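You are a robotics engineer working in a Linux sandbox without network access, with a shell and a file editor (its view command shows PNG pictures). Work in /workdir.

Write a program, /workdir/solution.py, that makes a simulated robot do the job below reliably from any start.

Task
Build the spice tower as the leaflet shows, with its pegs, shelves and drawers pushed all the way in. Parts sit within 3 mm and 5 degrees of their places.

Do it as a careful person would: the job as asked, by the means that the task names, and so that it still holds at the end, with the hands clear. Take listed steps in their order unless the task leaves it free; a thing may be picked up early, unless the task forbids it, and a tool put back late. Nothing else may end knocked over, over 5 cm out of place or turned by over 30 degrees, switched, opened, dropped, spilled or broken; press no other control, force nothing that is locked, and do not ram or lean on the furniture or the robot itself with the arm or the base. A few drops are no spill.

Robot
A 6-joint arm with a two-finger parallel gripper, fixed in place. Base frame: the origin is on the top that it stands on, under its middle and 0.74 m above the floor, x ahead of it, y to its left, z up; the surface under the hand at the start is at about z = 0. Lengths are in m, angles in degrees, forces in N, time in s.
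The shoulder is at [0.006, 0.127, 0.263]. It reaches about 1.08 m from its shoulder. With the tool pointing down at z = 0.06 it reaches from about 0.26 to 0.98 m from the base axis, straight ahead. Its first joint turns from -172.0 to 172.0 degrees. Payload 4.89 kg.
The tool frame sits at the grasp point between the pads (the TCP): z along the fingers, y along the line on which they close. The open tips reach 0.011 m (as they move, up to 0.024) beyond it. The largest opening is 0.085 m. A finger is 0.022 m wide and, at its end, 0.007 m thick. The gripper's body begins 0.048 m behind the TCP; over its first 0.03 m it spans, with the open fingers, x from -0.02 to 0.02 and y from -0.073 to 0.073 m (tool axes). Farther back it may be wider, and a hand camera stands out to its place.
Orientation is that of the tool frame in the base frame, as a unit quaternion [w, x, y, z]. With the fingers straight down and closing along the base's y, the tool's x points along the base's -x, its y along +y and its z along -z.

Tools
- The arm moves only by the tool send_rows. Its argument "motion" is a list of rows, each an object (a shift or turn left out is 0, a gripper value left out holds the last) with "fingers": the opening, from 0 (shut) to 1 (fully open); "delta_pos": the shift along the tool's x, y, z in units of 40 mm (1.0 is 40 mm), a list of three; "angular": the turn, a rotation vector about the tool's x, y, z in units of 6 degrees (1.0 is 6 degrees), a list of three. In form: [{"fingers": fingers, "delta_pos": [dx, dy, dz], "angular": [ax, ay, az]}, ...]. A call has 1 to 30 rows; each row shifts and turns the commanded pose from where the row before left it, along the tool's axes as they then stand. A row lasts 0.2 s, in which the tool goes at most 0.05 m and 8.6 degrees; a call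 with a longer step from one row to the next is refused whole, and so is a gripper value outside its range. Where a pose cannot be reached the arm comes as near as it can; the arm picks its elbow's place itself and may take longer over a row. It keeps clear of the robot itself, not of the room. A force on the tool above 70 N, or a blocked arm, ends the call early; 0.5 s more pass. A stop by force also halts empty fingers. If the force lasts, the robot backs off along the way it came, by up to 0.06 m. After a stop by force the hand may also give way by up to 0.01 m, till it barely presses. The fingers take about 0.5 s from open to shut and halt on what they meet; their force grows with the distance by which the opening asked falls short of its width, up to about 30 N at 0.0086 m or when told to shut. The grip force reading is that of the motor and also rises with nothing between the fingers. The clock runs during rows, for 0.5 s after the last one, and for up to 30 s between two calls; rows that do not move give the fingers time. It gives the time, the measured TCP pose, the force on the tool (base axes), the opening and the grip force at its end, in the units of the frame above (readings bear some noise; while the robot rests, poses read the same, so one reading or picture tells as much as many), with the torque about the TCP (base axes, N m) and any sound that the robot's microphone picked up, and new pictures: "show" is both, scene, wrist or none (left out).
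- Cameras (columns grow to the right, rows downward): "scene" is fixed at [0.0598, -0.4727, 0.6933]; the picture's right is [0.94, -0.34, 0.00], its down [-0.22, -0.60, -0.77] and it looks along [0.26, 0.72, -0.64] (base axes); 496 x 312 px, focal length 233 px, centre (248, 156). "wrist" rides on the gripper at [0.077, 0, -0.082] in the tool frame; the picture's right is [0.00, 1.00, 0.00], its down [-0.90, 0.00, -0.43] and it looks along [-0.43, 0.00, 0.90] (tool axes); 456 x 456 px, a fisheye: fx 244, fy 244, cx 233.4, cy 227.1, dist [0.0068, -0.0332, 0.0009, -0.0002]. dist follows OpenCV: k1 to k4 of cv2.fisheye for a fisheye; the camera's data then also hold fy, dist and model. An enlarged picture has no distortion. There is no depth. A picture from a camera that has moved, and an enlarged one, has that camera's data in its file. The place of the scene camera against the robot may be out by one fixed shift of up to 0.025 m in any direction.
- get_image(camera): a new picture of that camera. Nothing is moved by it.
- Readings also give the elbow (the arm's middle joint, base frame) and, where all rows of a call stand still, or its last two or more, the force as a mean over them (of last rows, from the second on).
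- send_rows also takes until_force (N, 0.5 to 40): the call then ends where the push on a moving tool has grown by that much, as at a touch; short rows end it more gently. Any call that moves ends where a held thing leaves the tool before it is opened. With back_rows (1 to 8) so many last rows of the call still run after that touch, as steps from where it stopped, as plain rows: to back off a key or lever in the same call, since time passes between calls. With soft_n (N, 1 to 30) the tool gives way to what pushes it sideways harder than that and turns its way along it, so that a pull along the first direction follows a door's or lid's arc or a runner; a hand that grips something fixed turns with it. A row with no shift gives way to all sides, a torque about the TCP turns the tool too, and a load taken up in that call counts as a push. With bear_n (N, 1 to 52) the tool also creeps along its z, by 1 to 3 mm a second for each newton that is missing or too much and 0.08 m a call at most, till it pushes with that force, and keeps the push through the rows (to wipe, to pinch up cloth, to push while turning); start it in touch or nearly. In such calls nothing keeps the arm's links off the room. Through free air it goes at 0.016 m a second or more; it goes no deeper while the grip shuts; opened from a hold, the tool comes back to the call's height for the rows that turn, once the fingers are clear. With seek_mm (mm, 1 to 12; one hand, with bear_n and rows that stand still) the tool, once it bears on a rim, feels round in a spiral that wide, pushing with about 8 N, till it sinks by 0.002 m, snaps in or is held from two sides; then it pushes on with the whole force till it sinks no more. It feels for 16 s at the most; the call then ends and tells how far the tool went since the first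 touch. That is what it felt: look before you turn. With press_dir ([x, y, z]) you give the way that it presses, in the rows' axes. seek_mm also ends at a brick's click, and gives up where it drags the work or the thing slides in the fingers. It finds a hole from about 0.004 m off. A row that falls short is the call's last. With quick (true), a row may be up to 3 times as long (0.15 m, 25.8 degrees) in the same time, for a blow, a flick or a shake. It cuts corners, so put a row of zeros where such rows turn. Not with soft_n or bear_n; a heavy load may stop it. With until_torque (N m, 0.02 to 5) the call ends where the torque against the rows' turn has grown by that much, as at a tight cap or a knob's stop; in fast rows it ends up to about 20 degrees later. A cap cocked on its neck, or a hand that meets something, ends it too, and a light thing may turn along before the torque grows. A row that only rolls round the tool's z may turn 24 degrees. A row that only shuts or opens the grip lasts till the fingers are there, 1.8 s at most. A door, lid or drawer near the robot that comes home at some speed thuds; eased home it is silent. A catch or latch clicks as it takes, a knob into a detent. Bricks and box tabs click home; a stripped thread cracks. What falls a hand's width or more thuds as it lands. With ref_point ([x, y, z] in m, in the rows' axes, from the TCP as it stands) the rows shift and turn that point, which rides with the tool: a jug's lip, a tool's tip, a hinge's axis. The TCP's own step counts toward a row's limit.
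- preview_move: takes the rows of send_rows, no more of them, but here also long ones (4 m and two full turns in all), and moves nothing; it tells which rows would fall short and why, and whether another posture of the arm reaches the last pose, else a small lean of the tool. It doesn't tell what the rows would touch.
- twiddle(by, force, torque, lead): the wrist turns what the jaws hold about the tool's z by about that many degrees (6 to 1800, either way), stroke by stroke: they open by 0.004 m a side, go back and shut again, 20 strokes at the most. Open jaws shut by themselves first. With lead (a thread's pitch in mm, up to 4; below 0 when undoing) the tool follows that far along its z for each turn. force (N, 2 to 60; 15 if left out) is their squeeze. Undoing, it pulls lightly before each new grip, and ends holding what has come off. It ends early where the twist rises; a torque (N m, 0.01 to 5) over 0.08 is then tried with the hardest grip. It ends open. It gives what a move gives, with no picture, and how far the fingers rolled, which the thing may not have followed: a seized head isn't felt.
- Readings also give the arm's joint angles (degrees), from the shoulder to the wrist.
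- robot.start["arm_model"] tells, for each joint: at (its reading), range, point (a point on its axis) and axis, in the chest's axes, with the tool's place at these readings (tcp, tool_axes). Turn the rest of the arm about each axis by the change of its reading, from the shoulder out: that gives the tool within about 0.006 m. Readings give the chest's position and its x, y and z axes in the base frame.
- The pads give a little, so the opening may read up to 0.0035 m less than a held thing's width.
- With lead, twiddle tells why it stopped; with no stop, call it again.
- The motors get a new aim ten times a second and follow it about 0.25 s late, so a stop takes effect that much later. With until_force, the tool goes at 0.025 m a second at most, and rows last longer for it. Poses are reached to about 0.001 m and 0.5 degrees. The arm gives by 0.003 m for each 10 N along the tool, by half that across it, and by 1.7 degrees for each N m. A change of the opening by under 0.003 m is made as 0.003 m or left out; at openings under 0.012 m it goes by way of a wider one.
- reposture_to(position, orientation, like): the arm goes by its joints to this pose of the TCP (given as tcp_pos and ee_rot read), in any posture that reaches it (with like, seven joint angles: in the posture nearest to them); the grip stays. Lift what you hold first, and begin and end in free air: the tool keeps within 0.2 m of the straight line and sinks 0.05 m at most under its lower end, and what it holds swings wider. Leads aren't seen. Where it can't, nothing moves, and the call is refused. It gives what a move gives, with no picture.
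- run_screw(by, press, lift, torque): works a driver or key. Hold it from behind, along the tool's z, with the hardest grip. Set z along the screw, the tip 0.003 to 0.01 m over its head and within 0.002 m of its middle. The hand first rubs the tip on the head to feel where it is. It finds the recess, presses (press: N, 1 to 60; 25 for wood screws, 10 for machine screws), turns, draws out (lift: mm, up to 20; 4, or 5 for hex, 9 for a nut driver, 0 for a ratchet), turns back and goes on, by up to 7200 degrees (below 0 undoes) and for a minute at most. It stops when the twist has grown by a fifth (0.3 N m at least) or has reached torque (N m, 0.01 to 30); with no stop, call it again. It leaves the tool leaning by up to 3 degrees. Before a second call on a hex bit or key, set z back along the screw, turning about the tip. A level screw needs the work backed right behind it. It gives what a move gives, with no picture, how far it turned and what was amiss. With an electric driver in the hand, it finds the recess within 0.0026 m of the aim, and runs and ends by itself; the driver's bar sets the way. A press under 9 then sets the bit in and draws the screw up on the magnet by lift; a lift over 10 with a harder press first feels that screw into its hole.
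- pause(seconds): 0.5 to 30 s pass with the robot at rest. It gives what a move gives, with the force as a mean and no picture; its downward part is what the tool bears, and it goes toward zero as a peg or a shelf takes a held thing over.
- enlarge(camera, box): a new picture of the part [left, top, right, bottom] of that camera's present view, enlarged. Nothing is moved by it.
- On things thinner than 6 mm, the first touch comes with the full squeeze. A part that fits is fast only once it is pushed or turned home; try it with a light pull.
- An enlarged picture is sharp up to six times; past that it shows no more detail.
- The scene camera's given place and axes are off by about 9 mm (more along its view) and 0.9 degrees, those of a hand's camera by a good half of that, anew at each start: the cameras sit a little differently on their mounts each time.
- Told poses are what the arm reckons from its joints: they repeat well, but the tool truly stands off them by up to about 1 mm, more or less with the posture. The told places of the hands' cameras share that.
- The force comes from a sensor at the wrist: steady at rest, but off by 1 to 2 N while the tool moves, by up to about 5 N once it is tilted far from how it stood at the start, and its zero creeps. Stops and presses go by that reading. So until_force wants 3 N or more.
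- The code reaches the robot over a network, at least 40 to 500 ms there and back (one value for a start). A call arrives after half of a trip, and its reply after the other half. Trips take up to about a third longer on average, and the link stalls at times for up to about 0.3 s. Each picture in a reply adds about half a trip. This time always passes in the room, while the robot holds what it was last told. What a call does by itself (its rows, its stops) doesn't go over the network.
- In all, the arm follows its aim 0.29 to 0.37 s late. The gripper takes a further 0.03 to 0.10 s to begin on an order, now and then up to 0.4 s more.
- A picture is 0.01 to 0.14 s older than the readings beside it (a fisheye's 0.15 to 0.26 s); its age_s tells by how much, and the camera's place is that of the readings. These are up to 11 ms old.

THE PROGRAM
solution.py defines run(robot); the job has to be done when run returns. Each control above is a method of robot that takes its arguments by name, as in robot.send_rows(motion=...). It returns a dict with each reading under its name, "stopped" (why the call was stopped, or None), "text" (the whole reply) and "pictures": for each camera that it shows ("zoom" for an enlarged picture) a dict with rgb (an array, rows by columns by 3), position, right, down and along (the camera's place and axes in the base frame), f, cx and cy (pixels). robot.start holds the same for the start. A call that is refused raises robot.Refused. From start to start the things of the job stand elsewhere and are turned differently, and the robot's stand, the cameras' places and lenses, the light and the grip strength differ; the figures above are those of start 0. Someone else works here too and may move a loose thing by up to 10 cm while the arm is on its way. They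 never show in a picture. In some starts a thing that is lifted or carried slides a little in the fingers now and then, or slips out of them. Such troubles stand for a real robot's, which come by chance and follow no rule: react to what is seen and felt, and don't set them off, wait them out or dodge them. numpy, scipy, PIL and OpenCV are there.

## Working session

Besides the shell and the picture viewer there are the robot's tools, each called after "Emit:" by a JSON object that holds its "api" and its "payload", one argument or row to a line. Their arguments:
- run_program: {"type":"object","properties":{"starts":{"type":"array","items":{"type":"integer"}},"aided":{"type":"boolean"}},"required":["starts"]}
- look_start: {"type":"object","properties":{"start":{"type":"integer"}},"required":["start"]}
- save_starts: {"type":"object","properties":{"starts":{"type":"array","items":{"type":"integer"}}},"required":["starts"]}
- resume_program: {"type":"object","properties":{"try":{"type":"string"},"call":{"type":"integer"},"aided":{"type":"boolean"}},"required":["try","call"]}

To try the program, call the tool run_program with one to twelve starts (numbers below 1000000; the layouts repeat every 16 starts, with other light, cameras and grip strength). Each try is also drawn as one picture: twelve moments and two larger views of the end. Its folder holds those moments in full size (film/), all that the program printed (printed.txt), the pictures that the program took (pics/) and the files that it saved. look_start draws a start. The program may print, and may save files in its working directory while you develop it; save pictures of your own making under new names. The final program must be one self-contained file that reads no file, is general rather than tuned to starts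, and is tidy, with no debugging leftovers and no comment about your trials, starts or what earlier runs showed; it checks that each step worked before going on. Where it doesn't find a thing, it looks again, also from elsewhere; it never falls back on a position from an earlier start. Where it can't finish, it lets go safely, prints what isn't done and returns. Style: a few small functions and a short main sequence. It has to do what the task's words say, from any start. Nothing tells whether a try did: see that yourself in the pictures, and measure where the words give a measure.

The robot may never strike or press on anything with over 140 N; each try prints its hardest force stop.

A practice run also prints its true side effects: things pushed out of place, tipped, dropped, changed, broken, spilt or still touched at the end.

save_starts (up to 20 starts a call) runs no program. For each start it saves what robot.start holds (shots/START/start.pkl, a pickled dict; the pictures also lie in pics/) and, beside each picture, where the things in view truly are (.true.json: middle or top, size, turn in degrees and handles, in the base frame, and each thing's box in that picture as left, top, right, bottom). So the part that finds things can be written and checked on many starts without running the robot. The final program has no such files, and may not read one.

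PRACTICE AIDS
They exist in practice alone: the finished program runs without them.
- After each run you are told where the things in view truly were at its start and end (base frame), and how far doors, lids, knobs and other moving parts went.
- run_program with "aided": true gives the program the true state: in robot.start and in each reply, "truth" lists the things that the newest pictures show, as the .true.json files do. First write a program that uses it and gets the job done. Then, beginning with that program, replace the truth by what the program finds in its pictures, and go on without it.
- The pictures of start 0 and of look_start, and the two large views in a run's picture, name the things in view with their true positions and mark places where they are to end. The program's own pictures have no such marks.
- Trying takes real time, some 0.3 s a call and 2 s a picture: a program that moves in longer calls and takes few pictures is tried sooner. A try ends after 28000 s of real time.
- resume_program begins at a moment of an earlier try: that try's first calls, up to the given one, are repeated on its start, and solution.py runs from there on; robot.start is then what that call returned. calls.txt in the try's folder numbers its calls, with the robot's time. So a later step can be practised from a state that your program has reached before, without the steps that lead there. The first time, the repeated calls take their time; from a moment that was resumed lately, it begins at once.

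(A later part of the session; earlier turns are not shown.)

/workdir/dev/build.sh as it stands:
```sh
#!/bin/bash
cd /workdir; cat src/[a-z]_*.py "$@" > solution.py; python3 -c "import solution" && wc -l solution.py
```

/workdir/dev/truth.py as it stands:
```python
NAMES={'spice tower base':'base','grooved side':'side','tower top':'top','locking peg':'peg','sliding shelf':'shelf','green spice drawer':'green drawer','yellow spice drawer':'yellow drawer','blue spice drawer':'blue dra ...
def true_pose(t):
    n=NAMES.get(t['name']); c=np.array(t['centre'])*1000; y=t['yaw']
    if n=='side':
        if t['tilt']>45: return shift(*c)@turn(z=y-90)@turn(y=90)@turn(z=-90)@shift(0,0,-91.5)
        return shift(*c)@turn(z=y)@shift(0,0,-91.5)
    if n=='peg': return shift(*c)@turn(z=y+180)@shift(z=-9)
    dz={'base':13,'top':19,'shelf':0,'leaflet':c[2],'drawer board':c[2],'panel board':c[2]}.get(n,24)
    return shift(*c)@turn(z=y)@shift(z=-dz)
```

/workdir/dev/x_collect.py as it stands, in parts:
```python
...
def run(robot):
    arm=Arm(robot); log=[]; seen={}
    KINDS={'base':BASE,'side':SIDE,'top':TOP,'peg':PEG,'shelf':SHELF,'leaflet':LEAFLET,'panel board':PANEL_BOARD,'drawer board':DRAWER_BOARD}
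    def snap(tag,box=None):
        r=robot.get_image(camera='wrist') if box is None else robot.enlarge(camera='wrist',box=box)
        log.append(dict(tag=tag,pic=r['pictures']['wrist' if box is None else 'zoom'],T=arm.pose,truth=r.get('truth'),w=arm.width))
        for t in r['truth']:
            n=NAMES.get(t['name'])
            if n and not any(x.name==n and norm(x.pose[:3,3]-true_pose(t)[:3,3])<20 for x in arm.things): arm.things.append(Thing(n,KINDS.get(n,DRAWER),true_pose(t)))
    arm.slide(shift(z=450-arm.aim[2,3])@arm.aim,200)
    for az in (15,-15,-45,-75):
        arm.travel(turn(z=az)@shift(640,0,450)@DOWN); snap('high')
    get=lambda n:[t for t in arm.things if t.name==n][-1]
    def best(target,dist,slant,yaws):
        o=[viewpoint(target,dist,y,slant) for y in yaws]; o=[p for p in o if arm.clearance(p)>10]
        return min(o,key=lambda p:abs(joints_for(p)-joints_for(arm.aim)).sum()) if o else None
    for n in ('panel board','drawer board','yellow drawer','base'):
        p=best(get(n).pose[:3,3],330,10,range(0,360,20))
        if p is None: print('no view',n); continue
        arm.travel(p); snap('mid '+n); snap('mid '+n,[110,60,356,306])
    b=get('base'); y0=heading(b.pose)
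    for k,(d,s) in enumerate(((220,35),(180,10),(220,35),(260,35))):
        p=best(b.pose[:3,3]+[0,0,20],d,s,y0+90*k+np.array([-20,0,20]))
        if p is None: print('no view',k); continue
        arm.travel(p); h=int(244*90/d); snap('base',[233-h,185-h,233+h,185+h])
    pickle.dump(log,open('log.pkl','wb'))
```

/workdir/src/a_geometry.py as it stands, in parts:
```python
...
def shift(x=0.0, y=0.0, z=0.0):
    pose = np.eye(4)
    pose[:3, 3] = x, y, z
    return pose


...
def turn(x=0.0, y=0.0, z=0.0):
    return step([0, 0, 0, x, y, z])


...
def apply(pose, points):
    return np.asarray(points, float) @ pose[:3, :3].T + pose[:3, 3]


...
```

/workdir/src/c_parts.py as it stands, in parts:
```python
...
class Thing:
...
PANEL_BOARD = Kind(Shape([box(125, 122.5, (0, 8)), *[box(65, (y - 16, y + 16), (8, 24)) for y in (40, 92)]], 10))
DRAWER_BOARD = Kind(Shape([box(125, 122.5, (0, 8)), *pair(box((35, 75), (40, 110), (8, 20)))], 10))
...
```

Emit:
{"api": "run_program", "payload": {
  "starts": [0,1],
  "aided": true
}}

```text
start 0: the program crashed; ended at 14 s after 9 calls; force stops 0; side effects: none; picture: runs/009_start0/film.png
truly, at the start (base frame, m): spice tower base middle [0.617, 0.032, 0.013], turned -81.0 degrees; grooved side middle [0.437, -0.114, 0.051], turned 128.0 degrees; locking peg middle [0.616, -0.11, 0.007], turned -63.0 degrees; sliding shelf middle [0.754, 0.189, 0.024], turned 44.0 degrees; grooved side middle [0.469, -0.155, 0.051], turned 128.0 degrees; locking peg middle [0.546, -0.176, 0.017], turned -171.0 degrees; sliding shelf middle [0.834, 0.265, 0.024], turned 44.0 degrees; tower top middle [0.465, -0.281, 0.027], turned -28.0 degrees; green spice drawer middle [0.888, 0.128, 0.032], turned 44.0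 degrees; yellow spice drawer middle [0.962, 0.284, 0.029], turned -72.0 degrees; blue spice drawer middle [0.824, 0.068, 0.032], turned 44.0 degrees; spice tower leaflet middle [0.478, 0.22, 0.133], turned 54.0 degrees
truly, at the end (base frame, m): spice tower base middle [0.617, 0.032, 0.013], turned -81.0 degrees; grooved side middle [0.437, -0.114, 0.051], turned 128.0 degrees; locking peg middle [0.616, -0.11, 0.007], turned -63.0 degrees; sliding shelf middle [0.754, 0.189, 0.024], turned 44.0 degrees; grooved side middle [0.469, -0.155, 0.051], turned 128.0 degrees; locking peg middle [0.546, -0.176, 0.017], turned -171.0 degrees; sliding shelf middle [0.834, 0.265, 0.024], turned 44.0 degrees; tower top middle [0.465, -0.281, 0.027], turned -28.0 degrees; green spice drawer middle [0.888, 0.128, 0.032], turned 44.0 degrees; yellow spice drawer middle [0.962, 0.284, 0.029], turned -72.0 degrees; blue spice drawer middle [0.824, 0.068, 0.032], turned 44.0 degrees; lid middle [0.134, -0.502, 0.27], turned -135.0 degrees; water bottle middle [0.134, -0.502, 0.167], turned -135.0 degrees; pill dish middle [0.318, -0.714, 0.071], turned 135.0 degrees
Traceback (most recent call last):
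  File "solution.py", line 408, in run
    p=best(get(n).pose[:3,3],330,10,range(0,360,20))
           ~~~^^^
  File "solution.py", line 403, in <lambda>
    get=lambda n:[t for t in arm.things if t.name==n][-1]
                 ~~~~~~~~~~~~~~~~~~~~~~~~~~~~~~~~~~~~^^^^
IndexError: list index out of range

start 1: the program crashed; ended at 13 s after 9 calls; force stops 0; side effects: none; picture: runs/009_start1/film.png
truly, at the start (base frame, m): spice tower base middle [0.386, -0.52, 0.013], turned -76.0 degrees; grooved side middle [0.338, -0.748, 0.051], turned -177.0 degrees; locking peg middle [0.469, -0.704, 0.017], turned -40.0 degrees; sliding shelf middle [0.357, -0.312, 0.024], turned 92.0 degrees; grooved side middle [0.39, -0.744, 0.051], turned -177.0 degrees; locking peg middle [0.487, -0.637, 0.017], turned 93.0 degrees; sliding shelf middle [0.354, -0.202, 0.024], turned 92.0 degrees; tower top middle [0.53, -0.832, 0.027], turned -31.0 degrees; green spice drawer middle [0.491, -0.252, 0.032], turned 92.0 degrees; yellow spice drawer middle [0.494, -0.1, 0.028], turned 98.0 degrees; blue spice drawer middle [0.494, -0.34, 0.032], turned 92.0 degrees; tower drawer board middle [0.428, -0.254, 0.01], turned 92.0 degrees
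truly, at the end (base frame, m): spice tower base middle [0.386, -0.52, 0.013], turned -76.0 degrees; grooved side middle [0.338, -0.748, 0.051], turned -177.0 degrees; locking peg middle [0.469, -0.704, 0.017], turned -40.0 degrees; sliding shelf middle [0.357, -0.312, 0.024], turned 92.0 degrees; grooved side middle [0.39, -0.744, 0.051], turned -177.0 degrees; locking peg middle [0.487, -0.637, 0.017], turned 93.0 degrees; sliding shelf middle [0.354, -0.202, 0.024], turned 92.0 degrees; tower top middle [0.53, -0.832, 0.027], turned -31.0 degrees; green spice drawer middle [0.491, -0.252, 0.032], turned 92.0 degrees; yellow spice drawer middle [0.494, -0.1, 0.028], turned 98.0 degrees; blue spice drawer middle [0.494, -0.34, 0.032], turned 92.0 degrees; spice tower leaflet middle [0.131, -0.569, 0.133], turned 100.0 degrees
Traceback (most recent call last):
  File "solution.py", line 408, in run
    p=best(get(n).pose[:3,3],330,10,range(0,360,20))
           ~~~^^^
  File "solution.py", line 403, in <lambda>
    get=lambda n:[t for t in arm.things if t.name==n][-1]
                 ~~~~~~~~~~~~~~~~~~~~~~~~~~~~~~~~~~~~^^^^
IndexError: list index out of range
```

```bash
cd /workdir && python3 - <<'E'
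s=open('dev/x_collect.py').read()
s=s.replace("""    def best(""","""    for n,k,part,dy,dyaw in (('panel board',PANEL_BOARD,'side',66,0),('drawer board',DRAWER_BOARD,'shelf',73,0)):
        ps=[t.pose for t in arm.things if t.name==part]
        mid=np.mean([apply(p,(0,0,91.5 if part=='side' else 0)) for p in ps],0); ax=ps[0][:3,2 if part=='side' else 0]
        arm.things=[t for t in arm.things if t.name!=n]+[Thing(n,k,shift(*mid[:2])@turn(z=np.degrees(np.arctan2(ax[1],ax[0])))@shift(0,-dy))]
    print([t.name for t in arm.things])
    def best(""",1)
s=s.replace("pickle.dump(log,open('log.pkl','wb'))","pickle.dump(log,open('log.pkl','wb')); pickle.dump([(t.name,t.pose) for t in arm.things],open('things.pkl','wb'))")
open('dev/x_collect.py','w').write(s)
E
dev/build.sh dev/truth.py dev/x_collect.py
```

```text
421 solution.py
```

Emit:
{"api": "run_program", "payload": {
  "starts": [0,1,2,3],
  "aided": true
}}

```text
start 0: the program ran to its end; ended at 46 s after 27 calls; force stops 0; side effects: none; picture: runs/010_start0/film.png
truly, at the start (base frame, m): spice tower base middle [0.617, 0.032, 0.013], turned -81.0 degrees; grooved side middle [0.437, -0.114, 0.051], turned 128.0 degrees; locking peg middle [0.616, -0.11, 0.007], turned -63.0 degrees; sliding shelf middle [0.754, 0.189, 0.024], turned 44.0 degrees; grooved side middle [0.469, -0.155, 0.051], turned 128.0 degrees; locking peg middle [0.546, -0.176, 0.017], turned -171.0 degrees; sliding shelf middle [0.834, 0.265, 0.024], turned 44.0 degrees; tower top middle [0.465, -0.281, 0.027], turned -28.0 degrees; green spice drawer middle [0.888, 0.128, 0.032], turned 44.0 degrees; yellow spice drawer middle [0.962, 0.284, 0.029], turned -72.0 degrees; blue spice drawer middle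 [0.824, 0.068, 0.032], turned 44.0 degrees; spice tower leaflet middle [0.478, 0.22, 0.133], turned 54.0 degrees
truly, at the end (base frame, m): spice tower base middle [0.617, 0.032, 0.013], turned -81.0 degrees; grooved side middle [0.437, -0.114, 0.051], turned 128.0 degrees; locking peg middle [0.616, -0.11, 0.007], turned -63.0 degrees; sliding shelf middle [0.754, 0.189, 0.024], turned 44.0 degrees; grooved side middle [0.469, -0.155, 0.051], turned 128.0 degrees; locking peg middle [0.546, -0.176, 0.017], turned -171.0 degrees; sliding shelf middle [0.834, 0.265, 0.024], turned 44.0 degrees; tower top middle [0.465, -0.281, 0.027], turned -28.0 degrees; green spice drawer middle [0.888, 0.128, 0.032], turned 44.0 degrees; yellow spice drawer middle [0.962, 0.284, 0.029], turned -72.0 degrees; blue spice drawer middle [0.824, 0.068, 0.032], turned 44.0 degrees; spice tower leaflet middle [0.478, 0.22, 0.133], turned 54.0 degrees; tower drawer board middle [0.844, 0.174, 0.01], turned 44.0 degrees; tower panel board middle [0.494, -0.187, 0.012], turned 38.0 degrees
['base', 'side', 'peg', 'shelf', 'side', 'peg', 'shelf', 'top', 'green drawer', 'yellow drawer', 'blue drawer', 'leaflet', 'panel board', 'drawer board']
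no view yellow drawer

start 1: the program ran to its end; ended at 46 s after 30 calls; force stops 0; side effects: none; picture: runs/010_start1/film.png
truly, at the start (base frame, m): spice tower base middle [0.386, -0.52, 0.013], turned -76.0 degrees; grooved side middle [0.338, -0.748, 0.051], turned -177.0 degrees; locking peg middle [0.469, -0.704, 0.017], turned -40.0 degrees; sliding shelf middle [0.357, -0.312, 0.024], turned 92.0 degrees; grooved side middle [0.39, -0.744, 0.051], turned -177.0 degrees; locking peg middle [0.487, -0.637, 0.017], turned 93.0 degrees; sliding shelf middle [0.354, -0.202, 0.024], turned 92.0 degrees; tower top middle [0.53, -0.832, 0.027], turned -31.0 degrees; green spice drawer middle [0.491, -0.252, 0.032], turned 92.0 degrees; yellow spice drawer middle [0.494, -0.1, 0.028], turned 98.0 degrees; blue spice drawer middle [0.494, -0.34, 0.032], turned 92.0 degrees; tower drawer board middle [0.428, -0.254, 0.01], turned 92.0 degrees
truly, at the end (base frame, m): spice tower base middle [0.386, -0.52, 0.013], turned -76.0 degrees; grooved side middle [0.338, -0.748, 0.051], turned -177.0 degrees; locking peg middle [0.469, -0.704, 0.017], turned -40.0 degrees; sliding shelf middle [0.357, -0.312, 0.024], turned 92.0 degrees; grooved side middle [0.39, -0.744, 0.051], turned -177.0 degrees; locking peg middle [0.487, -0.637, 0.017], turned 93.0 degrees; sliding shelf middle [0.354, -0.202, 0.024], turned 92.0 degrees; tower top middle [0.53, -0.832, 0.027], turned -31.0 degrees; green spice drawer middle [0.491, -0.252, 0.032], turned 92.0 degrees; yellow spice drawer middle [0.494, -0.1, 0.028], turned 98.0 degrees; blue spice drawer middle [0.494, -0.34, 0.032], turned 92.0 degrees; tower panel board middle [0.43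, -0.742, 0.012], turned 93.0 degrees; spice tower leaflet middle [0.131, -0.569, 0.133], turned 100.0 degrees; tower drawer board middle [0.428, -0.254, 0.01], turned 92.0 degrees
['base', 'side', 'peg', 'shelf', 'side', 'peg', 'shelf', 'top', 'green drawer', 'yellow drawer', 'blue drawer', 'leaflet', 'panel board', 'drawer board']

start 2: the program ran to its end; ended at 38 s after 26 calls; force stops 0; side effects: none; picture: runs/010_start2/film.png
truly, at the start (base frame, m): spice tower base middle [0.467, -0.46, 0.013], turned 164.0 degrees; grooved side middle [0.21, -0.388, 0.051], turned 90.0 degrees; locking peg middle [0.355, -0.42, 0.013], turned -166.0 degrees; sliding shelf middle [0.689, -0.396, 0.024], turned -13.0 degrees; grooved side middle [0.21, -0.44, 0.051], turned 90.0 degrees; locking peg middle [0.305, -0.522, 0.017], turned 67.0 degrees; sliding shelf middle [0.796, -0.421, 0.024], turned -13.0 degrees; tower top middle [0.112, -0.543, 0.027], turned 136.0 degrees; green spice drawer middle [0.712, -0.541, 0.032], turned -13.0 degrees; yellow spice drawer middle [0.856, -0.585, 0.029], turned 25.0 degrees; blue spice drawer middle [0.626, -0.521, 0.032], turned -13.0 degrees; spice tower leaflet middle [0.507, -0.184, 0.133], turned -6.0 degrees; tower drawer board middle [0.726, -0.479, 0.01], turned -13.0 degrees
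truly, at the end (base frame, m): spice tower base middle [0.467, -0.46, 0.013], turned 164.0 degrees; grooved side middle [0.21, -0.388, 0.051], turned 90.0 degrees; locking peg middle [0.355, -0.42, 0.013], turned -166.0 degrees; sliding shelf middle [0.689, -0.396, 0.024], turned -13.0 degrees; grooved side middle [0.21, -0.44, 0.051], turned 90.0 degrees; locking peg middle [0.305, -0.522, 0.017], turned 67.0 degrees; sliding shelf middle [0.796, -0.421, 0.024], turned -13.0 degrees; tower top middle [0.112, -0.543, 0.027], turned 136.0 degrees; green spice drawer middle [0.712, -0.541, 0.032], turned -13.0 degrees; yellow spice drawer middle [0.856, -0.585, 0.029], turned 25.0 degrees; blue spice drawer middle [0.626, -0.521, 0.032], turned -13.0 degrees; tower panel board middle [0.21, -0.48, 0.012], turned 0.0 degrees; spice tower leaflet middle [0.507, -0.184, 0.133], turned -6.0 degrees; tower drawer board middle [0.726, -0.479, 0.01], turned -13.0 degrees
['base', 'side', 'peg', 'shelf', 'side', 'peg', 'shelf', 'top', 'green drawer', 'yellow drawer', 'blue drawer', 'leaflet', 'panel board', 'drawer board']
no view yellow drawer

start 3: the program ran to its end; ended at 47 s after 27 calls; force stops 0; side effects: none; picture: runs/010_start3/film.png
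truly, at the start (base frame, m): spice tower base middle [0.457, -0.447, 0.013], turned 106.0 degrees; grooved side middle [0.21, -0.388, 0.051], turned 90.0 degrees; locking peg middle [0.351, -0.454, 0.007], turned -86.0 degrees; sliding shelf middle [0.666, -0.395, 0.024], turned -6.0 degrees; grooved side middle [0.21, -0.44, 0.051], turned 90.0 degrees; locking peg middle [0.321, -0.553, 0.017], turned -46.0 degrees; sliding shelf middle [0.775, -0.405, 0.024], turned -6.0 degrees; tower top middle [0.136, -0.585, 0.027], turned 29.0 degrees; green spice drawer middle [0.707, -0.535, 0.032], turned -6.0 degrees; yellow spice drawer middle [0.856, -0.589, 0.028], turned -29.0 degrees; blue spice drawer middle [0.62, -0.527, 0.032], turned -6.0 degrees; spice tower leaflet middle [0.465, -0.181, 0.133], turned 5.0 degrees
truly, at the end (base frame, m): spice tower base middle [0.457, -0.447, 0.013], turned 106.0 degrees; grooved side middle [0.21, -0.388, 0.051], turned 90.0 degrees; locking peg middle [0.351, -0.454, 0.007], turned -86.0 degrees; sliding shelf middle [0.666, -0.395, 0.024], turned -6.0 degrees; grooved side middle [0.21, -0.44, 0.051], turned 90.0 degrees; locking peg middle [0.321, -0.553, 0.017], turned -46.0 degrees; sliding shelf middle [0.775, -0.405, 0.024], turned -6.0 degrees; tower top middle [0.136, -0.585, 0.027], turned 29.0 degrees; green spice drawer middle [0.707, -0.535, 0.032], turned -6.0 degrees; yellow spice drawer middle [0.856, -0.589, 0.028], turned -29.0 degrees; blue spice drawer middle [0.62, -0.527, 0.032], turned -6.0 degrees; tower panel board middle [0.21, -0.48, 0.012], turned 0.0 degrees; spice tower leaflet middle [0.465, -0.181, 0.133], turned 5.0 degrees; tower drawer board middle [0.714, -0.473, 0.01], turned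 -6.0 degrees
['base', 'side', 'peg', 'shelf', 'side', 'peg', 'shelf', 'top', 'green drawer', 'yellow drawer', 'blue drawer', 'leaflet', 'panel board', 'drawer board']
no view yellow drawer
```

Emit:
{"api": "run_program", "payload": {
  "starts": [20,21,22,23,24,25,26,27,28,29,30,31],
  "aided": true
}}

```text
start 20: the program ran to its end; ended at 50 s after 26 calls; force stops 0; side effects: none; picture: runs/011_start20/film.png
truly, at the start (base frame, m): spice tower base middle [0.461, -0.468, 0.013], turned 130.0 degrees; grooved side middle [0.21, -0.388, 0.051], turned 90.0 degrees; locking peg middle [0.234, -0.515, 0.017], turned 21.0 degrees; sliding shelf middle [0.658, -0.374, 0.024], turned 3.0 degrees; grooved side middle [0.21, -0.44, 0.051], turned 90.0 degrees; locking peg middle [0.328, -0.554, 0.017], turned -63.0 degrees; sliding shelf middle [0.768, -0.368, 0.024], turned 3.0 degrees; tower top middle [0.146, -0.582, 0.027], turned -87.0 degrees; green spice drawer middle [0.721, -0.507, 0.032], turned 3.0 degrees; yellow spice drawer middle [0.885, -0.484, 0.028], turned 77.0 degrees; blue spice drawer middle [0.633, -0.512, 0.032], turned 3.0 degrees; tower panel board middle [0.21, -0.48, 0.012], turned 0.0 degrees; spice tower leaflet middle [0.464, -0.171, 0.133], turned 8.0 degrees; tower drawer board middle [0.717, -0.444, 0.01], turned 3.0 degrees
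truly, at the end (base frame, m): spice tower base middle [0.461, -0.468, 0.013], turned 130.0 degrees; grooved side middle [0.21, -0.388, 0.051], turned 90.0 degrees; locking peg middle [0.234, -0.515, 0.017], turned 21.0 degrees; sliding shelf middle [0.658, -0.374, 0.024], turned 3.0 degrees; grooved side middle [0.21, -0.44, 0.051], turned 90.0 degrees; locking peg middle [0.328, -0.554, 0.017], turned -63.0 degrees; sliding shelf middle [0.768, -0.368, 0.024], turned 3.0 degrees; tower top middle [0.146, -0.582, 0.027], turned -87.0 degrees; green spice drawer middle [0.721, -0.507, 0.032], turned 3.0 degrees; yellow spice drawer middle [0.885, -0.484, 0.028], turned 77.0 degrees; blue spice drawer middle [0.633, -0.512, 0.032], turned 3.0 degrees; tower panel board middle [0.21, -0.48, 0.012], turned 0.0 degrees; spice tower leaflet middle [0.464, -0.171, 0.133], turned 8.0 degrees; tower drawer board middle [0.717, -0.444, 0.01], turned 3.0 degrees
['base', 'side', 'peg', 'shelf', 'side', 'peg', 'shelf', 'top', 'green drawer', 'yellow drawer', 'blue drawer', 'leaflet', 'panel board', 'drawer board']
no view yellow drawer

start 21: the program ran to its end; ended at 46 s after 27 calls; force stops 0; side effects: none; picture: runs/011_start21/film.png
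truly, at the start (base frame, m): spice tower base middle [0.415, -0.339, 0.013], turned -5.0 degrees; grooved side middle [0.144, -0.324, 0.051], turned 96.0 degrees; locking peg middle [0.213, -0.413, 0.017], turned -101.0 degrees; sliding shelf middle [0.597, -0.336, 0.024], turned -1.0 degrees; grooved side middle [0.149, -0.376, 0.051], turned 96.0 degrees; locking peg middle [0.207, -0.508, 0.017], turned -83.0 degrees; sliding shelf middle [0.707, -0.338, 0.024], turned -1.0 degrees; tower top middle [0.111, -0.481, 0.027], turned 6.0 degrees; green spice drawer middle [0.648, -0.473, 0.032], turned -1.0 degrees; yellow spice drawer middle [0.777, -0.505, 0.031], turned -25.0 degrees; blue spice drawer middle [0.56, -0.471, 0.032], turned -1.0 degrees; tower panel board middle [0.154, -0.415, 0.012], turned 6.0 degrees
truly, at the end (base frame, m): spice tower base middle [0.415, -0.339, 0.013], turned -5.0 degrees; grooved side middle [0.144, -0.324, 0.051], turned 96.0 degrees; locking peg middle [0.213, -0.413, 0.017], turned -101.0 degrees; sliding shelf middle [0.597, -0.336, 0.024], turned -1.0 degrees; grooved side middle [0.149, -0.376, 0.051], turned 96.0 degrees; locking peg middle [0.207, -0.508, 0.017], turned -83.0 degrees; sliding shelf middle [0.707, -0.338, 0.024], turned -1.0 degrees; tower top middle [0.111, -0.481, 0.027], turned 6.0 degrees; green spice drawer middle [0.648, -0.473, 0.032], turned -1.0 degrees; yellow spice drawer middle [0.777, -0.505, 0.031], turned -25.0 degrees; blue spice drawer middle [0.56, -0.471, 0.032], turned -1.0 degrees; spice tower leaflet middle [0.402, -0.132, 0.133], turned 3.0 degrees; tower drawer board middle [0.65, -0.41, 0.01], turned -1.0 degrees; tower panel board middle [0.154, -0.415, 0.012], turned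 6.0 degrees
['base', 'side', 'peg', 'shelf', 'side', 'peg', 'shelf', 'top', 'green drawer', 'yellow drawer', 'blue drawer', 'leaflet', 'panel board', 'drawer board']
no view panel board

start 22: the program ran to its end; ended at 42 s after 27 calls; force stops 0; side effects: none; picture: runs/011_start22/film.png
truly, at the start (base frame, m): spice tower base middle [0.431, -0.446, 0.013], turned -132.0 degrees; grooved side middle [0.204, -0.378, 0.051], turned 88.0 degrees; locking peg middle [0.288, -0.477, 0.017], turned -14.0 degrees; sliding shelf middle [0.655, -0.407, 0.024], turned 0.0 degrees; grooved side middle [0.203, -0.43, 0.051], turned 88.0 degrees; locking peg middle [0.326, -0.562, 0.017], turned 159.0 degrees; sliding shelf middle [0.765, -0.407, 0.024], turned 0.0 degrees; tower top middle [0.16, -0.565, 0.027], turned -36.0 degrees; green spice drawer middle [0.71, -0.543, 0.032], turned 0.0 degrees; yellow spice drawer middle [0.879, -0.487, 0.024], turned 179.0 degrees; blue spice drawer middle [0.622, -0.543, 0.032], turned 0.0 degrees; spice tower leaflet middle [0.444, -0.176, 0.133], turned 7.0 degrees; tower panel board middle [0.202, -0.47, 0.012], turned -2.0 degrees
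truly, at the end (base frame, m): spice tower base middle [0.431, -0.446, 0.013], turned -132.0 degrees; grooved side middle [0.204, -0.378, 0.051], turned 88.0 degrees; locking peg middle [0.288, -0.477, 0.017], turned -14.0 degrees; sliding shelf middle [0.655, -0.407, 0.024], turned 0.0 degrees; grooved side middle [0.203, -0.43, 0.051], turned 88.0 degrees; locking peg middle [0.326, -0.562, 0.017], turned 159.0 degrees; tower top middle [0.16, -0.565, 0.027], turned -36.0 degrees; green spice drawer middle [0.71, -0.543, 0.032], turned 0.0 degrees; yellow spice drawer middle [0.879, -0.487, 0.024], turned 179.0 degrees; blue spice drawer middle [0.622, -0.543, 0.032], turned 0.0 degrees; tower drawer board middle [0.71, -0.48, 0.01], turned 0.0 degrees; spice tower leaflet middle [0.444, -0.176, 0.133], turned 7.0 degrees; tower panel board middle [0.202, -0.47, 0.012], turned -2.0 degrees
['base', 'side', 'peg', 'shelf', 'side', 'peg', 'shelf', 'top', 'green drawer', 'yellow drawer', 'blue drawer', 'leaflet', 'panel board', 'drawer board']
no view yellow drawer

start 23: the program ran to its end; ended at 38 s after 26 calls; force stops 0; side effects: none; picture: runs/011_start23/film.png
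truly, at the start (base frame, m): spice tower base middle [0.449, -0.404, 0.013], turned 167.0 degrees; grooved side middle [0.205, -0.374, 0.051], turned 86.0 degrees; locking peg middle [0.249, -0.488, 0.017], turned 16.0 degrees; sliding shelf middle [0.678, -0.382, 0.024], turned -8.0 degrees; grooved side middle [0.201, -0.426, 0.051], turned 86.0 degrees; locking peg middle [0.23, -0.568, 0.017], turned 77.0 degrees; sliding shelf middle [0.787, -0.398, 0.024], turned -8.0 degrees; tower top middle [0.136, -0.548, 0.027], turned 172.0 degrees; green spice drawer middle [0.713, -0.524, 0.032], turned -8.0 degrees; yellow spice drawer middle [0.801, -0.589, 0.032], turned 157.0 degrees; blue spice drawer middle [0.626, -0.512, 0.032], turned -8.0 degrees; spice tower leaflet middle [0.464, -0.184, 0.133], turned -8.0 degrees
truly, at the end (base frame, m): spice tower base middle [0.449, -0.404, 0.013], turned 167.0 degrees; grooved side middle [0.205, -0.374, 0.051], turned 86.0 degrees; locking peg middle [0.249, -0.488, 0.017], turned 16.0 degrees; sliding shelf middle [0.678, -0.382, 0.024], turned -8.0 degrees; grooved side middle [0.201, -0.426, 0.051], turned 86.0 degrees; locking peg middle [0.23, -0.568, 0.017], turned 77.0 degrees; sliding shelf middle [0.787, -0.398, 0.024], turned -8.0 degrees; tower top middle [0.136, -0.548, 0.027], turned 172.0 degrees; green spice drawer middle [0.713, -0.524, 0.032], turned -8.0 degrees; yellow spice drawer middle [0.801, -0.589, 0.032], turned 157.0 degrees; blue spice drawer middle [0.626, -0.512, 0.032], turned -8.0 degrees; spice tower leaflet middle [0.464, -0.184, 0.133], turned -8.0 degrees; tower panel board middle [0.199, -0.466, 0.012], turned -4.0 degrees; tower drawer board middle [0.722, -0.462, 0.01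], turned -8.0 degrees
['base', 'side', 'peg', 'shelf', 'side', 'peg', 'shelf', 'top', 'green drawer', 'yellow drawer', 'blue drawer', 'leaflet', 'panel board', 'drawer board']
no view yellow drawer

start 24: the program ran to its end; ended at 46 s after 29 calls; force stops 0; side effects: none; picture: runs/011_start24/film.png
truly, at the start (base frame, m): spice tower base middle [0.36, -0.477, 0.013], turned -173.0 degrees; grooved side middle [0.11, -0.388, 0.051], turned 90.0 degrees; locking peg middle [0.225, -0.534, 0.017], turned 107.0 degrees; sliding shelf middle [0.546, -0.376, 0.024], turned 2.0 degrees; grooved side middle [0.11, -0.44, 0.051], turned 90.0 degrees; locking peg middle [0.263, -0.483, 0.007], turned -162.0 degrees; sliding shelf middle [0.656, -0.372, 0.024], turned 2.0 degrees; tower top middle [0.06, -0.54, 0.027], turned 0.0 degrees; green spice drawer middle [0.607, -0.51, 0.032], turned 2.0 degrees; yellow spice drawer middle [0.744, -0.524, 0.03], turned -2.0 degrees; blue spice drawer middle [0.519, -0.513, 0.032], turned 2.0 degrees; spice tower leaflet middle [0.379, -0.171, 0.133], turned -6.0 degrees
truly, at the end (base frame, m): spice tower base middle [0.36, -0.477, 0.013], turned -173.0 degrees; grooved side middle [0.11, -0.388, 0.051], turned 90.0 degrees; locking peg middle [0.225, -0.534, 0.017], turned 107.0 degrees; sliding shelf middle [0.546, -0.376, 0.024], turned 2.0 degrees; grooved side middle [0.11, -0.44, 0.051], turned 90.0 degrees; locking peg middle [0.263, -0.483, 0.007], turned -162.0 degrees; sliding shelf middle [0.656, -0.372, 0.024], turned 2.0 degrees; tower top middle [0.06, -0.54, 0.027], turned 0.0 degrees; green spice drawer middle [0.607, -0.51, 0.032], turned 2.0 degrees; yellow spice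 drawer middle [0.744, -0.524, 0.03], turned -2.0 degrees; blue spice drawer middle [0.519, -0.513, 0.032], turned 2.0 degrees; tower panel board middle [0.11, -0.48, 0.012], turned 0.0 degrees; tower drawer board middle [0.604, -0.447, 0.01], turned 2.0 degrees; spice tower leaflet middle [0.379, -0.172, 0.133], turned -6.0 degrees
['base', 'side', 'peg', 'shelf', 'side', 'peg', 'shelf', 'top', 'green drawer', 'yellow drawer', 'blue drawer', 'leaflet', 'panel board', 'drawer board']

start 25: the program ran to its end; ended at 48 s after 30 calls; force stops 0; side effects: none; picture: runs/011_start25/film.png
truly, at the start (base frame, m): spice tower base middle [0.386, -0.461, 0.013], turned 81.0 degrees; grooved side middle [0.388, -0.69, 0.051], turned 180.0 degrees; locking peg middle [0.509, -0.535, 0.007], turned -54.0 degrees; sliding shelf middle [0.384, -0.26, 0.024], turned 92.0 degrees; grooved side middle [0.44, -0.69, 0.051], turned 180.0 degrees; locking peg middle [0.515, -0.626, 0.017], turned -128.0 degrees; sliding shelf middle [0.38, -0.15, 0.024], turned 92.0 degrees; tower top middle [0.54, -0.74, 0.027], turned 90.0 degrees; green spice drawer middle [0.518, -0.2, 0.032], turned 92.0 degrees; yellow spice drawer middle [0.499, -0.017, 0.024], turned -88.0 degrees; blue spice drawer middle [0.521, -0.288, 0.032], turned 92.0 degrees; tower drawer board middle [0.455, -0.203, 0.01], turned 92.0 degrees
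truly, at the end (base frame, m): spice tower base middle [0.386, -0.461, 0.013], turned 81.0 degrees; grooved side middle [0.388, -0.69, 0.051], turned 180.0 degrees; locking peg middle [0.509, -0.535, 0.007], turned -54.0 degrees; sliding shelf middle [0.384, -0.26, 0.024], turned 92.0 degrees; grooved side middle [0.44, -0.69, 0.051], turned 180.0 degrees; locking peg middle [0.515, -0.626, 0.017], turned -128.0 degrees; sliding shelf middle [0.38, -0.15, 0.024], turned 92.0 degrees; tower top middle [0.54, -0.74, 0.027], turned 90.0 degrees; green spice drawer middle [0.518, -0.2, 0.032], turned 92.0 degrees; yellow spice drawer middle [0.499, -0.017, 0.024], turned -88.0 degrees; blue spice drawer middle [0.521, -0.288, 0.032], turned 92.0 degrees; spice tower leaflet middle [0.175, -0.486, 0.133], turned 84.0 degrees; tower drawer board middle [0.455, -0.203, 0.01], turned 92.0 degrees; tower panel board middle [0.48, -0.69, 0.012], turned 90.0 degrees
['base', 'side', 'peg', 'shelf', 'side', 'peg', 'shelf', 'top', 'green drawer', 'yellow drawer', 'blue drawer', 'leaflet', 'panel board', 'drawer board']

start 26: the program ran to its end; ended at 53 s after 30 calls; force stops 0; side effects: none; picture: runs/011_start26/film.png
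truly, at the start (base frame, m): spice tower base middle [0.439, -0.489, 0.013], turned -24.0 degrees; grooved side middle [0.328, -0.743, 0.051], turned -178.0 degrees; locking peg middle [0.468, -0.61, 0.016], turned 93.0 degrees; sliding shelf middle [0.357, -0.295, 0.024], turned 90.0 degrees; grooved side middle [0.38, -0.741, 0.051], turned -178.0 degrees; locking peg middle [0.503, -0.66, 0.017], turned 92.0 degrees; sliding shelf middle [0.357, -0.185, 0.024], turned 90.0 degrees; tower top middle [0.479, -0.773, 0.027], turned 6.0 degrees; green spice drawer middle [0.493, -0.24, 0.032], turned 90.0 degrees; yellow spice drawer middle [0.545, -0.07, 0.028], turned 31.0 degrees; blue spice drawer middle [0.493, -0.328, 0.032], turned 90.0 degrees; spice tower leaflet middle [0.134, -0.515, 0.133], turned 104.0 degrees; tower drawer board middle [0.43, -0.24, 0.01], turned 90.0 degrees; tower panel board middle [0.42, -0.74, 0.012], turned 92.0 degrees
truly, at the end (base frame, m): spice tower base middle [0.439, -0.489, 0.013], turned -24.0 degrees; grooved side middle [0.328, -0.743, 0.051], turned -178.0 degrees; locking peg middle [0.468, -0.61, 0.016], turned 93.0 degrees; sliding shelf middle [0.357, -0.295, 0.024], turned 90.0 degrees; grooved side middle [0.38, -0.741, 0.051], turned -178.0 degrees; locking peg middle [0.503, -0.66, 0.017], turned 92.0 degrees; sliding shelf middle [0.357, -0.185, 0.024], turned 90.0 degrees; tower top middle [0.479, -0.773, 0.027], turned 6.0 degrees; green spice drawer middle [0.493, -0.24, 0.032], turned 90.0 degrees; blue spice drawer middle [0.493, -0.328, 0.032], turned 90.0 degrees; tower drawer board middle [0.43, -0.24, 0.01], turned 90.0 degrees; tower panel board middle [0.42, -0.74, 0.012], turned 92.0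 degrees; spice tower leaflet middle [0.134, -0.515, 0.133], turned 104.0 degrees
['base', 'side', 'peg', 'shelf', 'side', 'peg', 'shelf', 'top', 'green drawer', 'yellow drawer', 'blue drawer', 'leaflet', 'panel board', 'drawer board']

start 27: the program ran to its end; ended at 38 s after 26 calls; force stops 0; side effects: none; picture: runs/011_start27/film.png
truly, at the start (base frame, m): spice tower base middle [0.375, -0.437, 0.013], turned -158.0 degrees; grooved side middle [0.104, -0.327, 0.051], turned 89.0 degrees; locking peg middle [0.214, -0.46, 0.017], turned -62.0 degrees; sliding shelf middle [0.587, -0.307, 0.024], turned -10.0 degrees; grooved side middle [0.103, -0.379, 0.051], turned 89.0 degrees; locking peg middle [0.144, -0.454, 0.017], turned -31.0 degrees; sliding shelf middle [0.696, -0.327, 0.024], turned -10.0 degrees; tower top middle [0.028, -0.49, 0.027], turned 32.0 degrees; green spice drawer middle [0.617, -0.451, 0.032], turned -10.0 degrees; yellow spice drawer middle [0.753, -0.482, 0.03], turned 96.0 degrees; blue spice drawer middle [0.53, -0.435, 0.032], turned -10.0 degrees; tower drawer board middle [0.628, -0.389, 0.01], turned -10.0 degrees; spice tower leaflet middle [0.383, -0.125, 0.133], turned 2.0 degrees
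truly, at the end (base frame, m): spice tower base middle [0.375, -0.437, 0.013], turned -158.0 degrees; grooved side middle [0.104, -0.327, 0.051], turned 89.0 degrees; locking peg middle [0.214, -0.46, 0.017], turned -62.0 degrees; sliding shelf middle [0.587, -0.307, 0.024], turned -10.0 degrees; grooved side middle [0.103, -0.379, 0.051], turned 89.0 degrees; locking peg middle [0.144, -0.454, 0.017], turned -31.0 degrees; sliding shelf middle [0.696, -0.327, 0.024], turned -10.0 degrees; tower top middle [0.028, -0.49, 0.027], turned 32.0 degrees; green spice drawer middle [0.617, -0.451, 0.032], turned -10.0 degrees; yellow spice drawer middle [0.753, -0.482, 0.03], turned 96.0 degrees; blue spice drawer middle [0.53, -0.435, 0.032], turned -10.0 degrees; tower drawer board middle [0.628, -0.389, 0.01], turned -10.0 degrees; tower panel board middle [0.103, -0.419, 0.012], turned -1.0 degrees; spice tower leaflet middle [0.38, -0.132, 0.133], turned 4.0 degrees
['base', 'side', 'peg', 'shelf', 'side', 'peg', 'shelf', 'top', 'green drawer', 'yellow drawer', 'blue drawer', 'leaflet', 'panel board', 'drawer board']
no view panel board

start 28: the program ran to its end; ended at 44 s after 27 calls; force stops 0; side effects: none; picture: runs/011_start28/film.png
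truly, at the start (base frame, m): spice tower base middle [0.353, -0.356, 0.013], turned 44.0 degrees; grooved side middle [0.101, -0.335, 0.051], turned 92.0 degrees; locking peg middle [0.209, -0.446, 0.017], turned 87.0 degrees; sliding shelf middle [0.562, -0.318, 0.024], turned -7.0 degrees; grooved side middle [0.103, -0.387, 0.051], turned 92.0 degrees; locking peg middle [0.126, -0.511, 0.017], turned 116.0 degrees; sliding shelf middle [0.672, -0.331, 0.024], turned -7.0 degrees; tower top middle [0.032, -0.496, 0.027], turned -101.0 degrees; green spice drawer middle [0.601, -0.46, 0.032], turned -7.0 degrees; yellow spice drawer middle [0.765, -0.446, 0.028], turned -31.0 degrees; blue spice drawer middle [0.514, -0.45, 0.032], turned -7.0 degrees; spice tower leaflet middle [0.391, -0.125, 0.133], turned -5.0 degrees; tower drawer board middle [0.609, -0.397, 0.01], turned -7.0 degrees
truly, at the end (base frame, m): spice tower base middle [0.353, -0.356, 0.013], turned 44.0 degrees; grooved side middle [0.101, -0.335, 0.051], turned 92.0 degrees; locking peg middle [0.209, -0.446, 0.017], turned 87.0 degrees; sliding shelf middle [0.562, -0.318, 0.024], turned -7.0 degrees; grooved side middle [0.103, -0.387, 0.051], turned 92.0 degrees; locking peg middle [0.126, -0.511, 0.017], turned 116.0 degrees; sliding shelf middle [0.672, -0.331, 0.024], turned -7.0 degrees; tower top middle [0.032, -0.496, 0.027], turned -101.0 degrees; green spice drawer middle [0.601, -0.46, 0.032], turned -7.0 degrees; yellow spice drawer middle [0.765, -0.446, 0.028], turned -31.0 degrees; blue spice drawer middle [0.514, -0.45, 0.032], turned -7.0 degrees; spice tower leaflet middle [0.382, -0.143, 0.133], turned 0.0 degrees; tower panel board middle [0.105, -0.427, 0.012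], turned 2.0 degrees; tower drawer board middle [0.609, -0.397, 0.01], turned -7.0 degrees
['base', 'side', 'peg', 'shelf', 'side', 'peg', 'shelf', 'top', 'green drawer', 'yellow drawer', 'blue drawer', 'leaflet', 'panel board', 'drawer board']
no view panel board

start 29: the program ran to its end; ended at 46 s after 30 calls; force stops 0; side effects: none; picture: runs/011_start29/film.png
truly, at the start (base frame, m): spice tower base middle [0.452, -0.362, 0.013], turned -118.0 degrees; grooved side middle [0.21, -0.338, 0.051], turned 90.0 degrees; locking peg middle [0.263, -0.469, 0.017], turned -59.0 degrees; sliding shelf middle [0.652, -0.329, 0.024], turned -3.0 degrees; grooved side middle [0.21, -0.39, 0.051], turned 90.0 degrees; locking peg middle [0.333, -0.502, 0.017], turned 111.0 degrees; sliding shelf middle [0.762, -0.335, 0.024], turned -3.0 degrees; tower top middle [0.13, -0.533, 0.027], turned -148.0 degrees; green spice drawer middle [0.699, -0.468, 0.032], turned -3.0 degrees; yellow spice drawer middle [0.852, -0.343, 0.029], turned 180.0 degrees; blue spice drawer middle [0.611, -0.463, 0.032], turned -3.0 degrees; tower panel board middle [0.21, -0.43, 0.012], turned 0.0 degrees
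truly, at the end (base frame, m): spice tower base middle [0.452, -0.362, 0.013], turned -118.0 degrees; grooved side middle [0.21, -0.338, 0.051], turned 90.0 degrees; locking peg middle [0.263, -0.469, 0.017], turned -59.0 degrees; sliding shelf middle [0.652, -0.329, 0.024], turned -3.0 degrees; grooved side middle [0.21, -0.39, 0.051], turned 90.0 degrees; locking peg middle [0.333, -0.502, 0.017], turned 111.0 degrees; sliding shelf middle [0.762, -0.335, 0.024], turned -3.0 degrees; tower top middle [0.13, -0.533, 0.027], turned -148.0 degrees; green spice drawer middle [0.699, -0.468, 0.032], turned -3.0 degrees; yellow spice drawer middle [0.852, -0.343, 0.029], turned 180.0 degrees; blue spice drawer middle [0.611, -0.463, 0.032], turned -3.0 degrees; spice tower leaflet middle [0.499, -0.134, 0.133], turned 0.0 degrees; tower drawer board middle [0.703, -0.405, 0.01], turned -3.0 degrees; tower panel board middle [0.21, -0.43, 0.012], turned 0.0 degrees
['base', 'side', 'peg', 'shelf', 'side', 'peg', 'shelf', 'top', 'green drawer', 'yellow drawer', 'blue drawer', 'leaflet', 'panel board', 'drawer board']

start 30: the program ran to its end; ended at 55 s after 31 calls; force stops 0; side effects: none; picture: runs/011_start30/film.png
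truly, at the start (base frame, m): spice tower base middle [0.421, -0.412, 0.013], turned 63.0 degrees; grooved side middle [0.16, -0.388, 0.051], turned 90.0 degrees; locking peg middle [0.296, -0.57, 0.009], turned 80.0 degrees; sliding shelf middle [0.633, -0.377, 0.024], turned -6.0 degrees; grooved side middle [0.16, -0.44, 0.051], turned 90.0 degrees; locking peg middle [0.237, -0.565, 0.017], turned 0.0 degrees; sliding shelf middle [0.742, -0.389, 0.024], turned -6.0 degrees; tower top middle [0.064, -0.55, 0.027], turned 85.0 degrees; green spice drawer middle [0.673, -0.518, 0.032], turned -6.0 degrees; yellow spice drawer middle [0.785, -0.536, 0.032], turned -97.0 degrees; blue spice drawer middle [0.586, -0.509, 0.032], turned -6.0 degrees; tower panel board middle [0.16, -0.48, 0.012], turned 0.0 degrees; spice tower leaflet middle [0.424, -0.182, 0.133], turned -6.0 degrees
truly, at the end (base frame, m): spice tower base middle [0.421, -0.412, 0.013], turned 63.0 degrees; grooved side middle [0.16, -0.388, 0.051], turned 90.0 degrees; locking peg middle [0.296, -0.57, 0.009], turned 80.0 degrees; sliding shelf middle [0.633, -0.377, 0.024], turned -6.0 degrees; grooved side middle [0.16, -0.44, 0.051], turned 90.0 degrees; locking peg middle [0.237, -0.565, 0.017], turned 0.0 degrees; sliding shelf middle [0.742, -0.389, 0.024], turned -6.0 degrees; tower top middle [0.064, -0.55, 0.027], turned 85.0 degrees; green spice drawer middle [0.673, -0.518, 0.032], turned -6.0 degrees; yellow spice drawer middle [0.785, -0.536, 0.032], turned -97.0 degrees; blue spice drawer middle [0.586, -0.509, 0.032], turned -6.0 degrees; spice tower leaflet middle [0.424, -0.182, 0.133], turned -6.0 degrees; tower panel board middle [0.16, -0.48, 0.012], turned 0.0 degrees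; tower drawer board middle [0.68, -0.456, 0.01], turned -6.0 degrees
['base', 'side', 'peg', 'shelf', 'side', 'peg', 'shelf', 'top', 'green drawer', 'yellow drawer', 'blue drawer', 'leaflet', 'panel board', 'drawer board']

start 31: the program ran to its end; ended at 52 s after 30 calls; force stops 0; side effects: none; picture: runs/011_start31/film.png
truly, at the start (base frame, m): spice tower base middle [0.461, -0.367, 0.013], turned -73.0 degrees; grooved side middle [0.215, -0.385, 0.051], turned 89.0 degrees; locking peg middle [0.289, -0.48, 0.017], turned 162.0 degrees; sliding shelf middle [0.636, -0.377, 0.024], turned 10.0 degrees; grooved side middle [0.214, -0.437, 0.051], turned 89.0 degrees; locking peg middle [0.322, -0.568, 0.017], turned 84.0 degrees; sliding shelf middle [0.745, -0.358, 0.024], turned 10.0 degrees; tower top middle [0.176, -0.551, 0.027], turned 178.0 degrees; green spice drawer middle [0.714, -0.501, 0.032], turned 10.0 degrees; yellow spice drawer middle [0.825, -0.494, 0.032], turned 111.0 degrees; blue spice drawer middle [0.628, -0.517, 0.032], turned 10.0 degrees; tower panel board middle [0.214, -0.477, 0.012], turned -1.0 degrees; spice tower leaflet middle [0.46, -0.18, 0.133], turned 0.0 degrees
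truly, at the end (base frame, m): spice tower base middle [0.461, -0.367, 0.013], turned -73.0 degrees; grooved side middle [0.215, -0.385, 0.051], turned 89.0 degrees; locking peg middle [0.289, -0.48, 0.017], turned 162.0 degrees; sliding shelf middle [0.636, -0.377, 0.024], turned 10.0 degrees; grooved side middle [0.214, -0.437, 0.051], turned 89.0 degrees; locking peg middle [0.322, -0.568, 0.017], turned 84.0 degrees; sliding shelf middle [0.745, -0.358, 0.024], turned 10.0 degrees; tower top middle [0.176, -0.551, 0.027], turned 178.0 degrees; green spice drawer middle [0.714, -0.501, 0.032], turned 10.0 degrees; yellow spice drawer middle [0.825, -0.494, 0.032], turned 111.0 degrees; blue spice drawer middle [0.628, -0.517, 0.032], turned 10.0 degrees; spice tower leaflet middle [0.46, -0.18, 0.133], turned 0.0 degrees; tower drawer board middle [0.703, -0.439, 0.01], turned 10.0 degrees; tower panel board middle [0.214, -0.477, 0.012], turned -1.0 degrees
['base', 'side', 'peg', 'shelf', 'side', 'peg', 'shelf', 'top', 'green drawer', 'yellow drawer', 'blue drawer', 'leaflet', 'panel board', 'drawer board']
```

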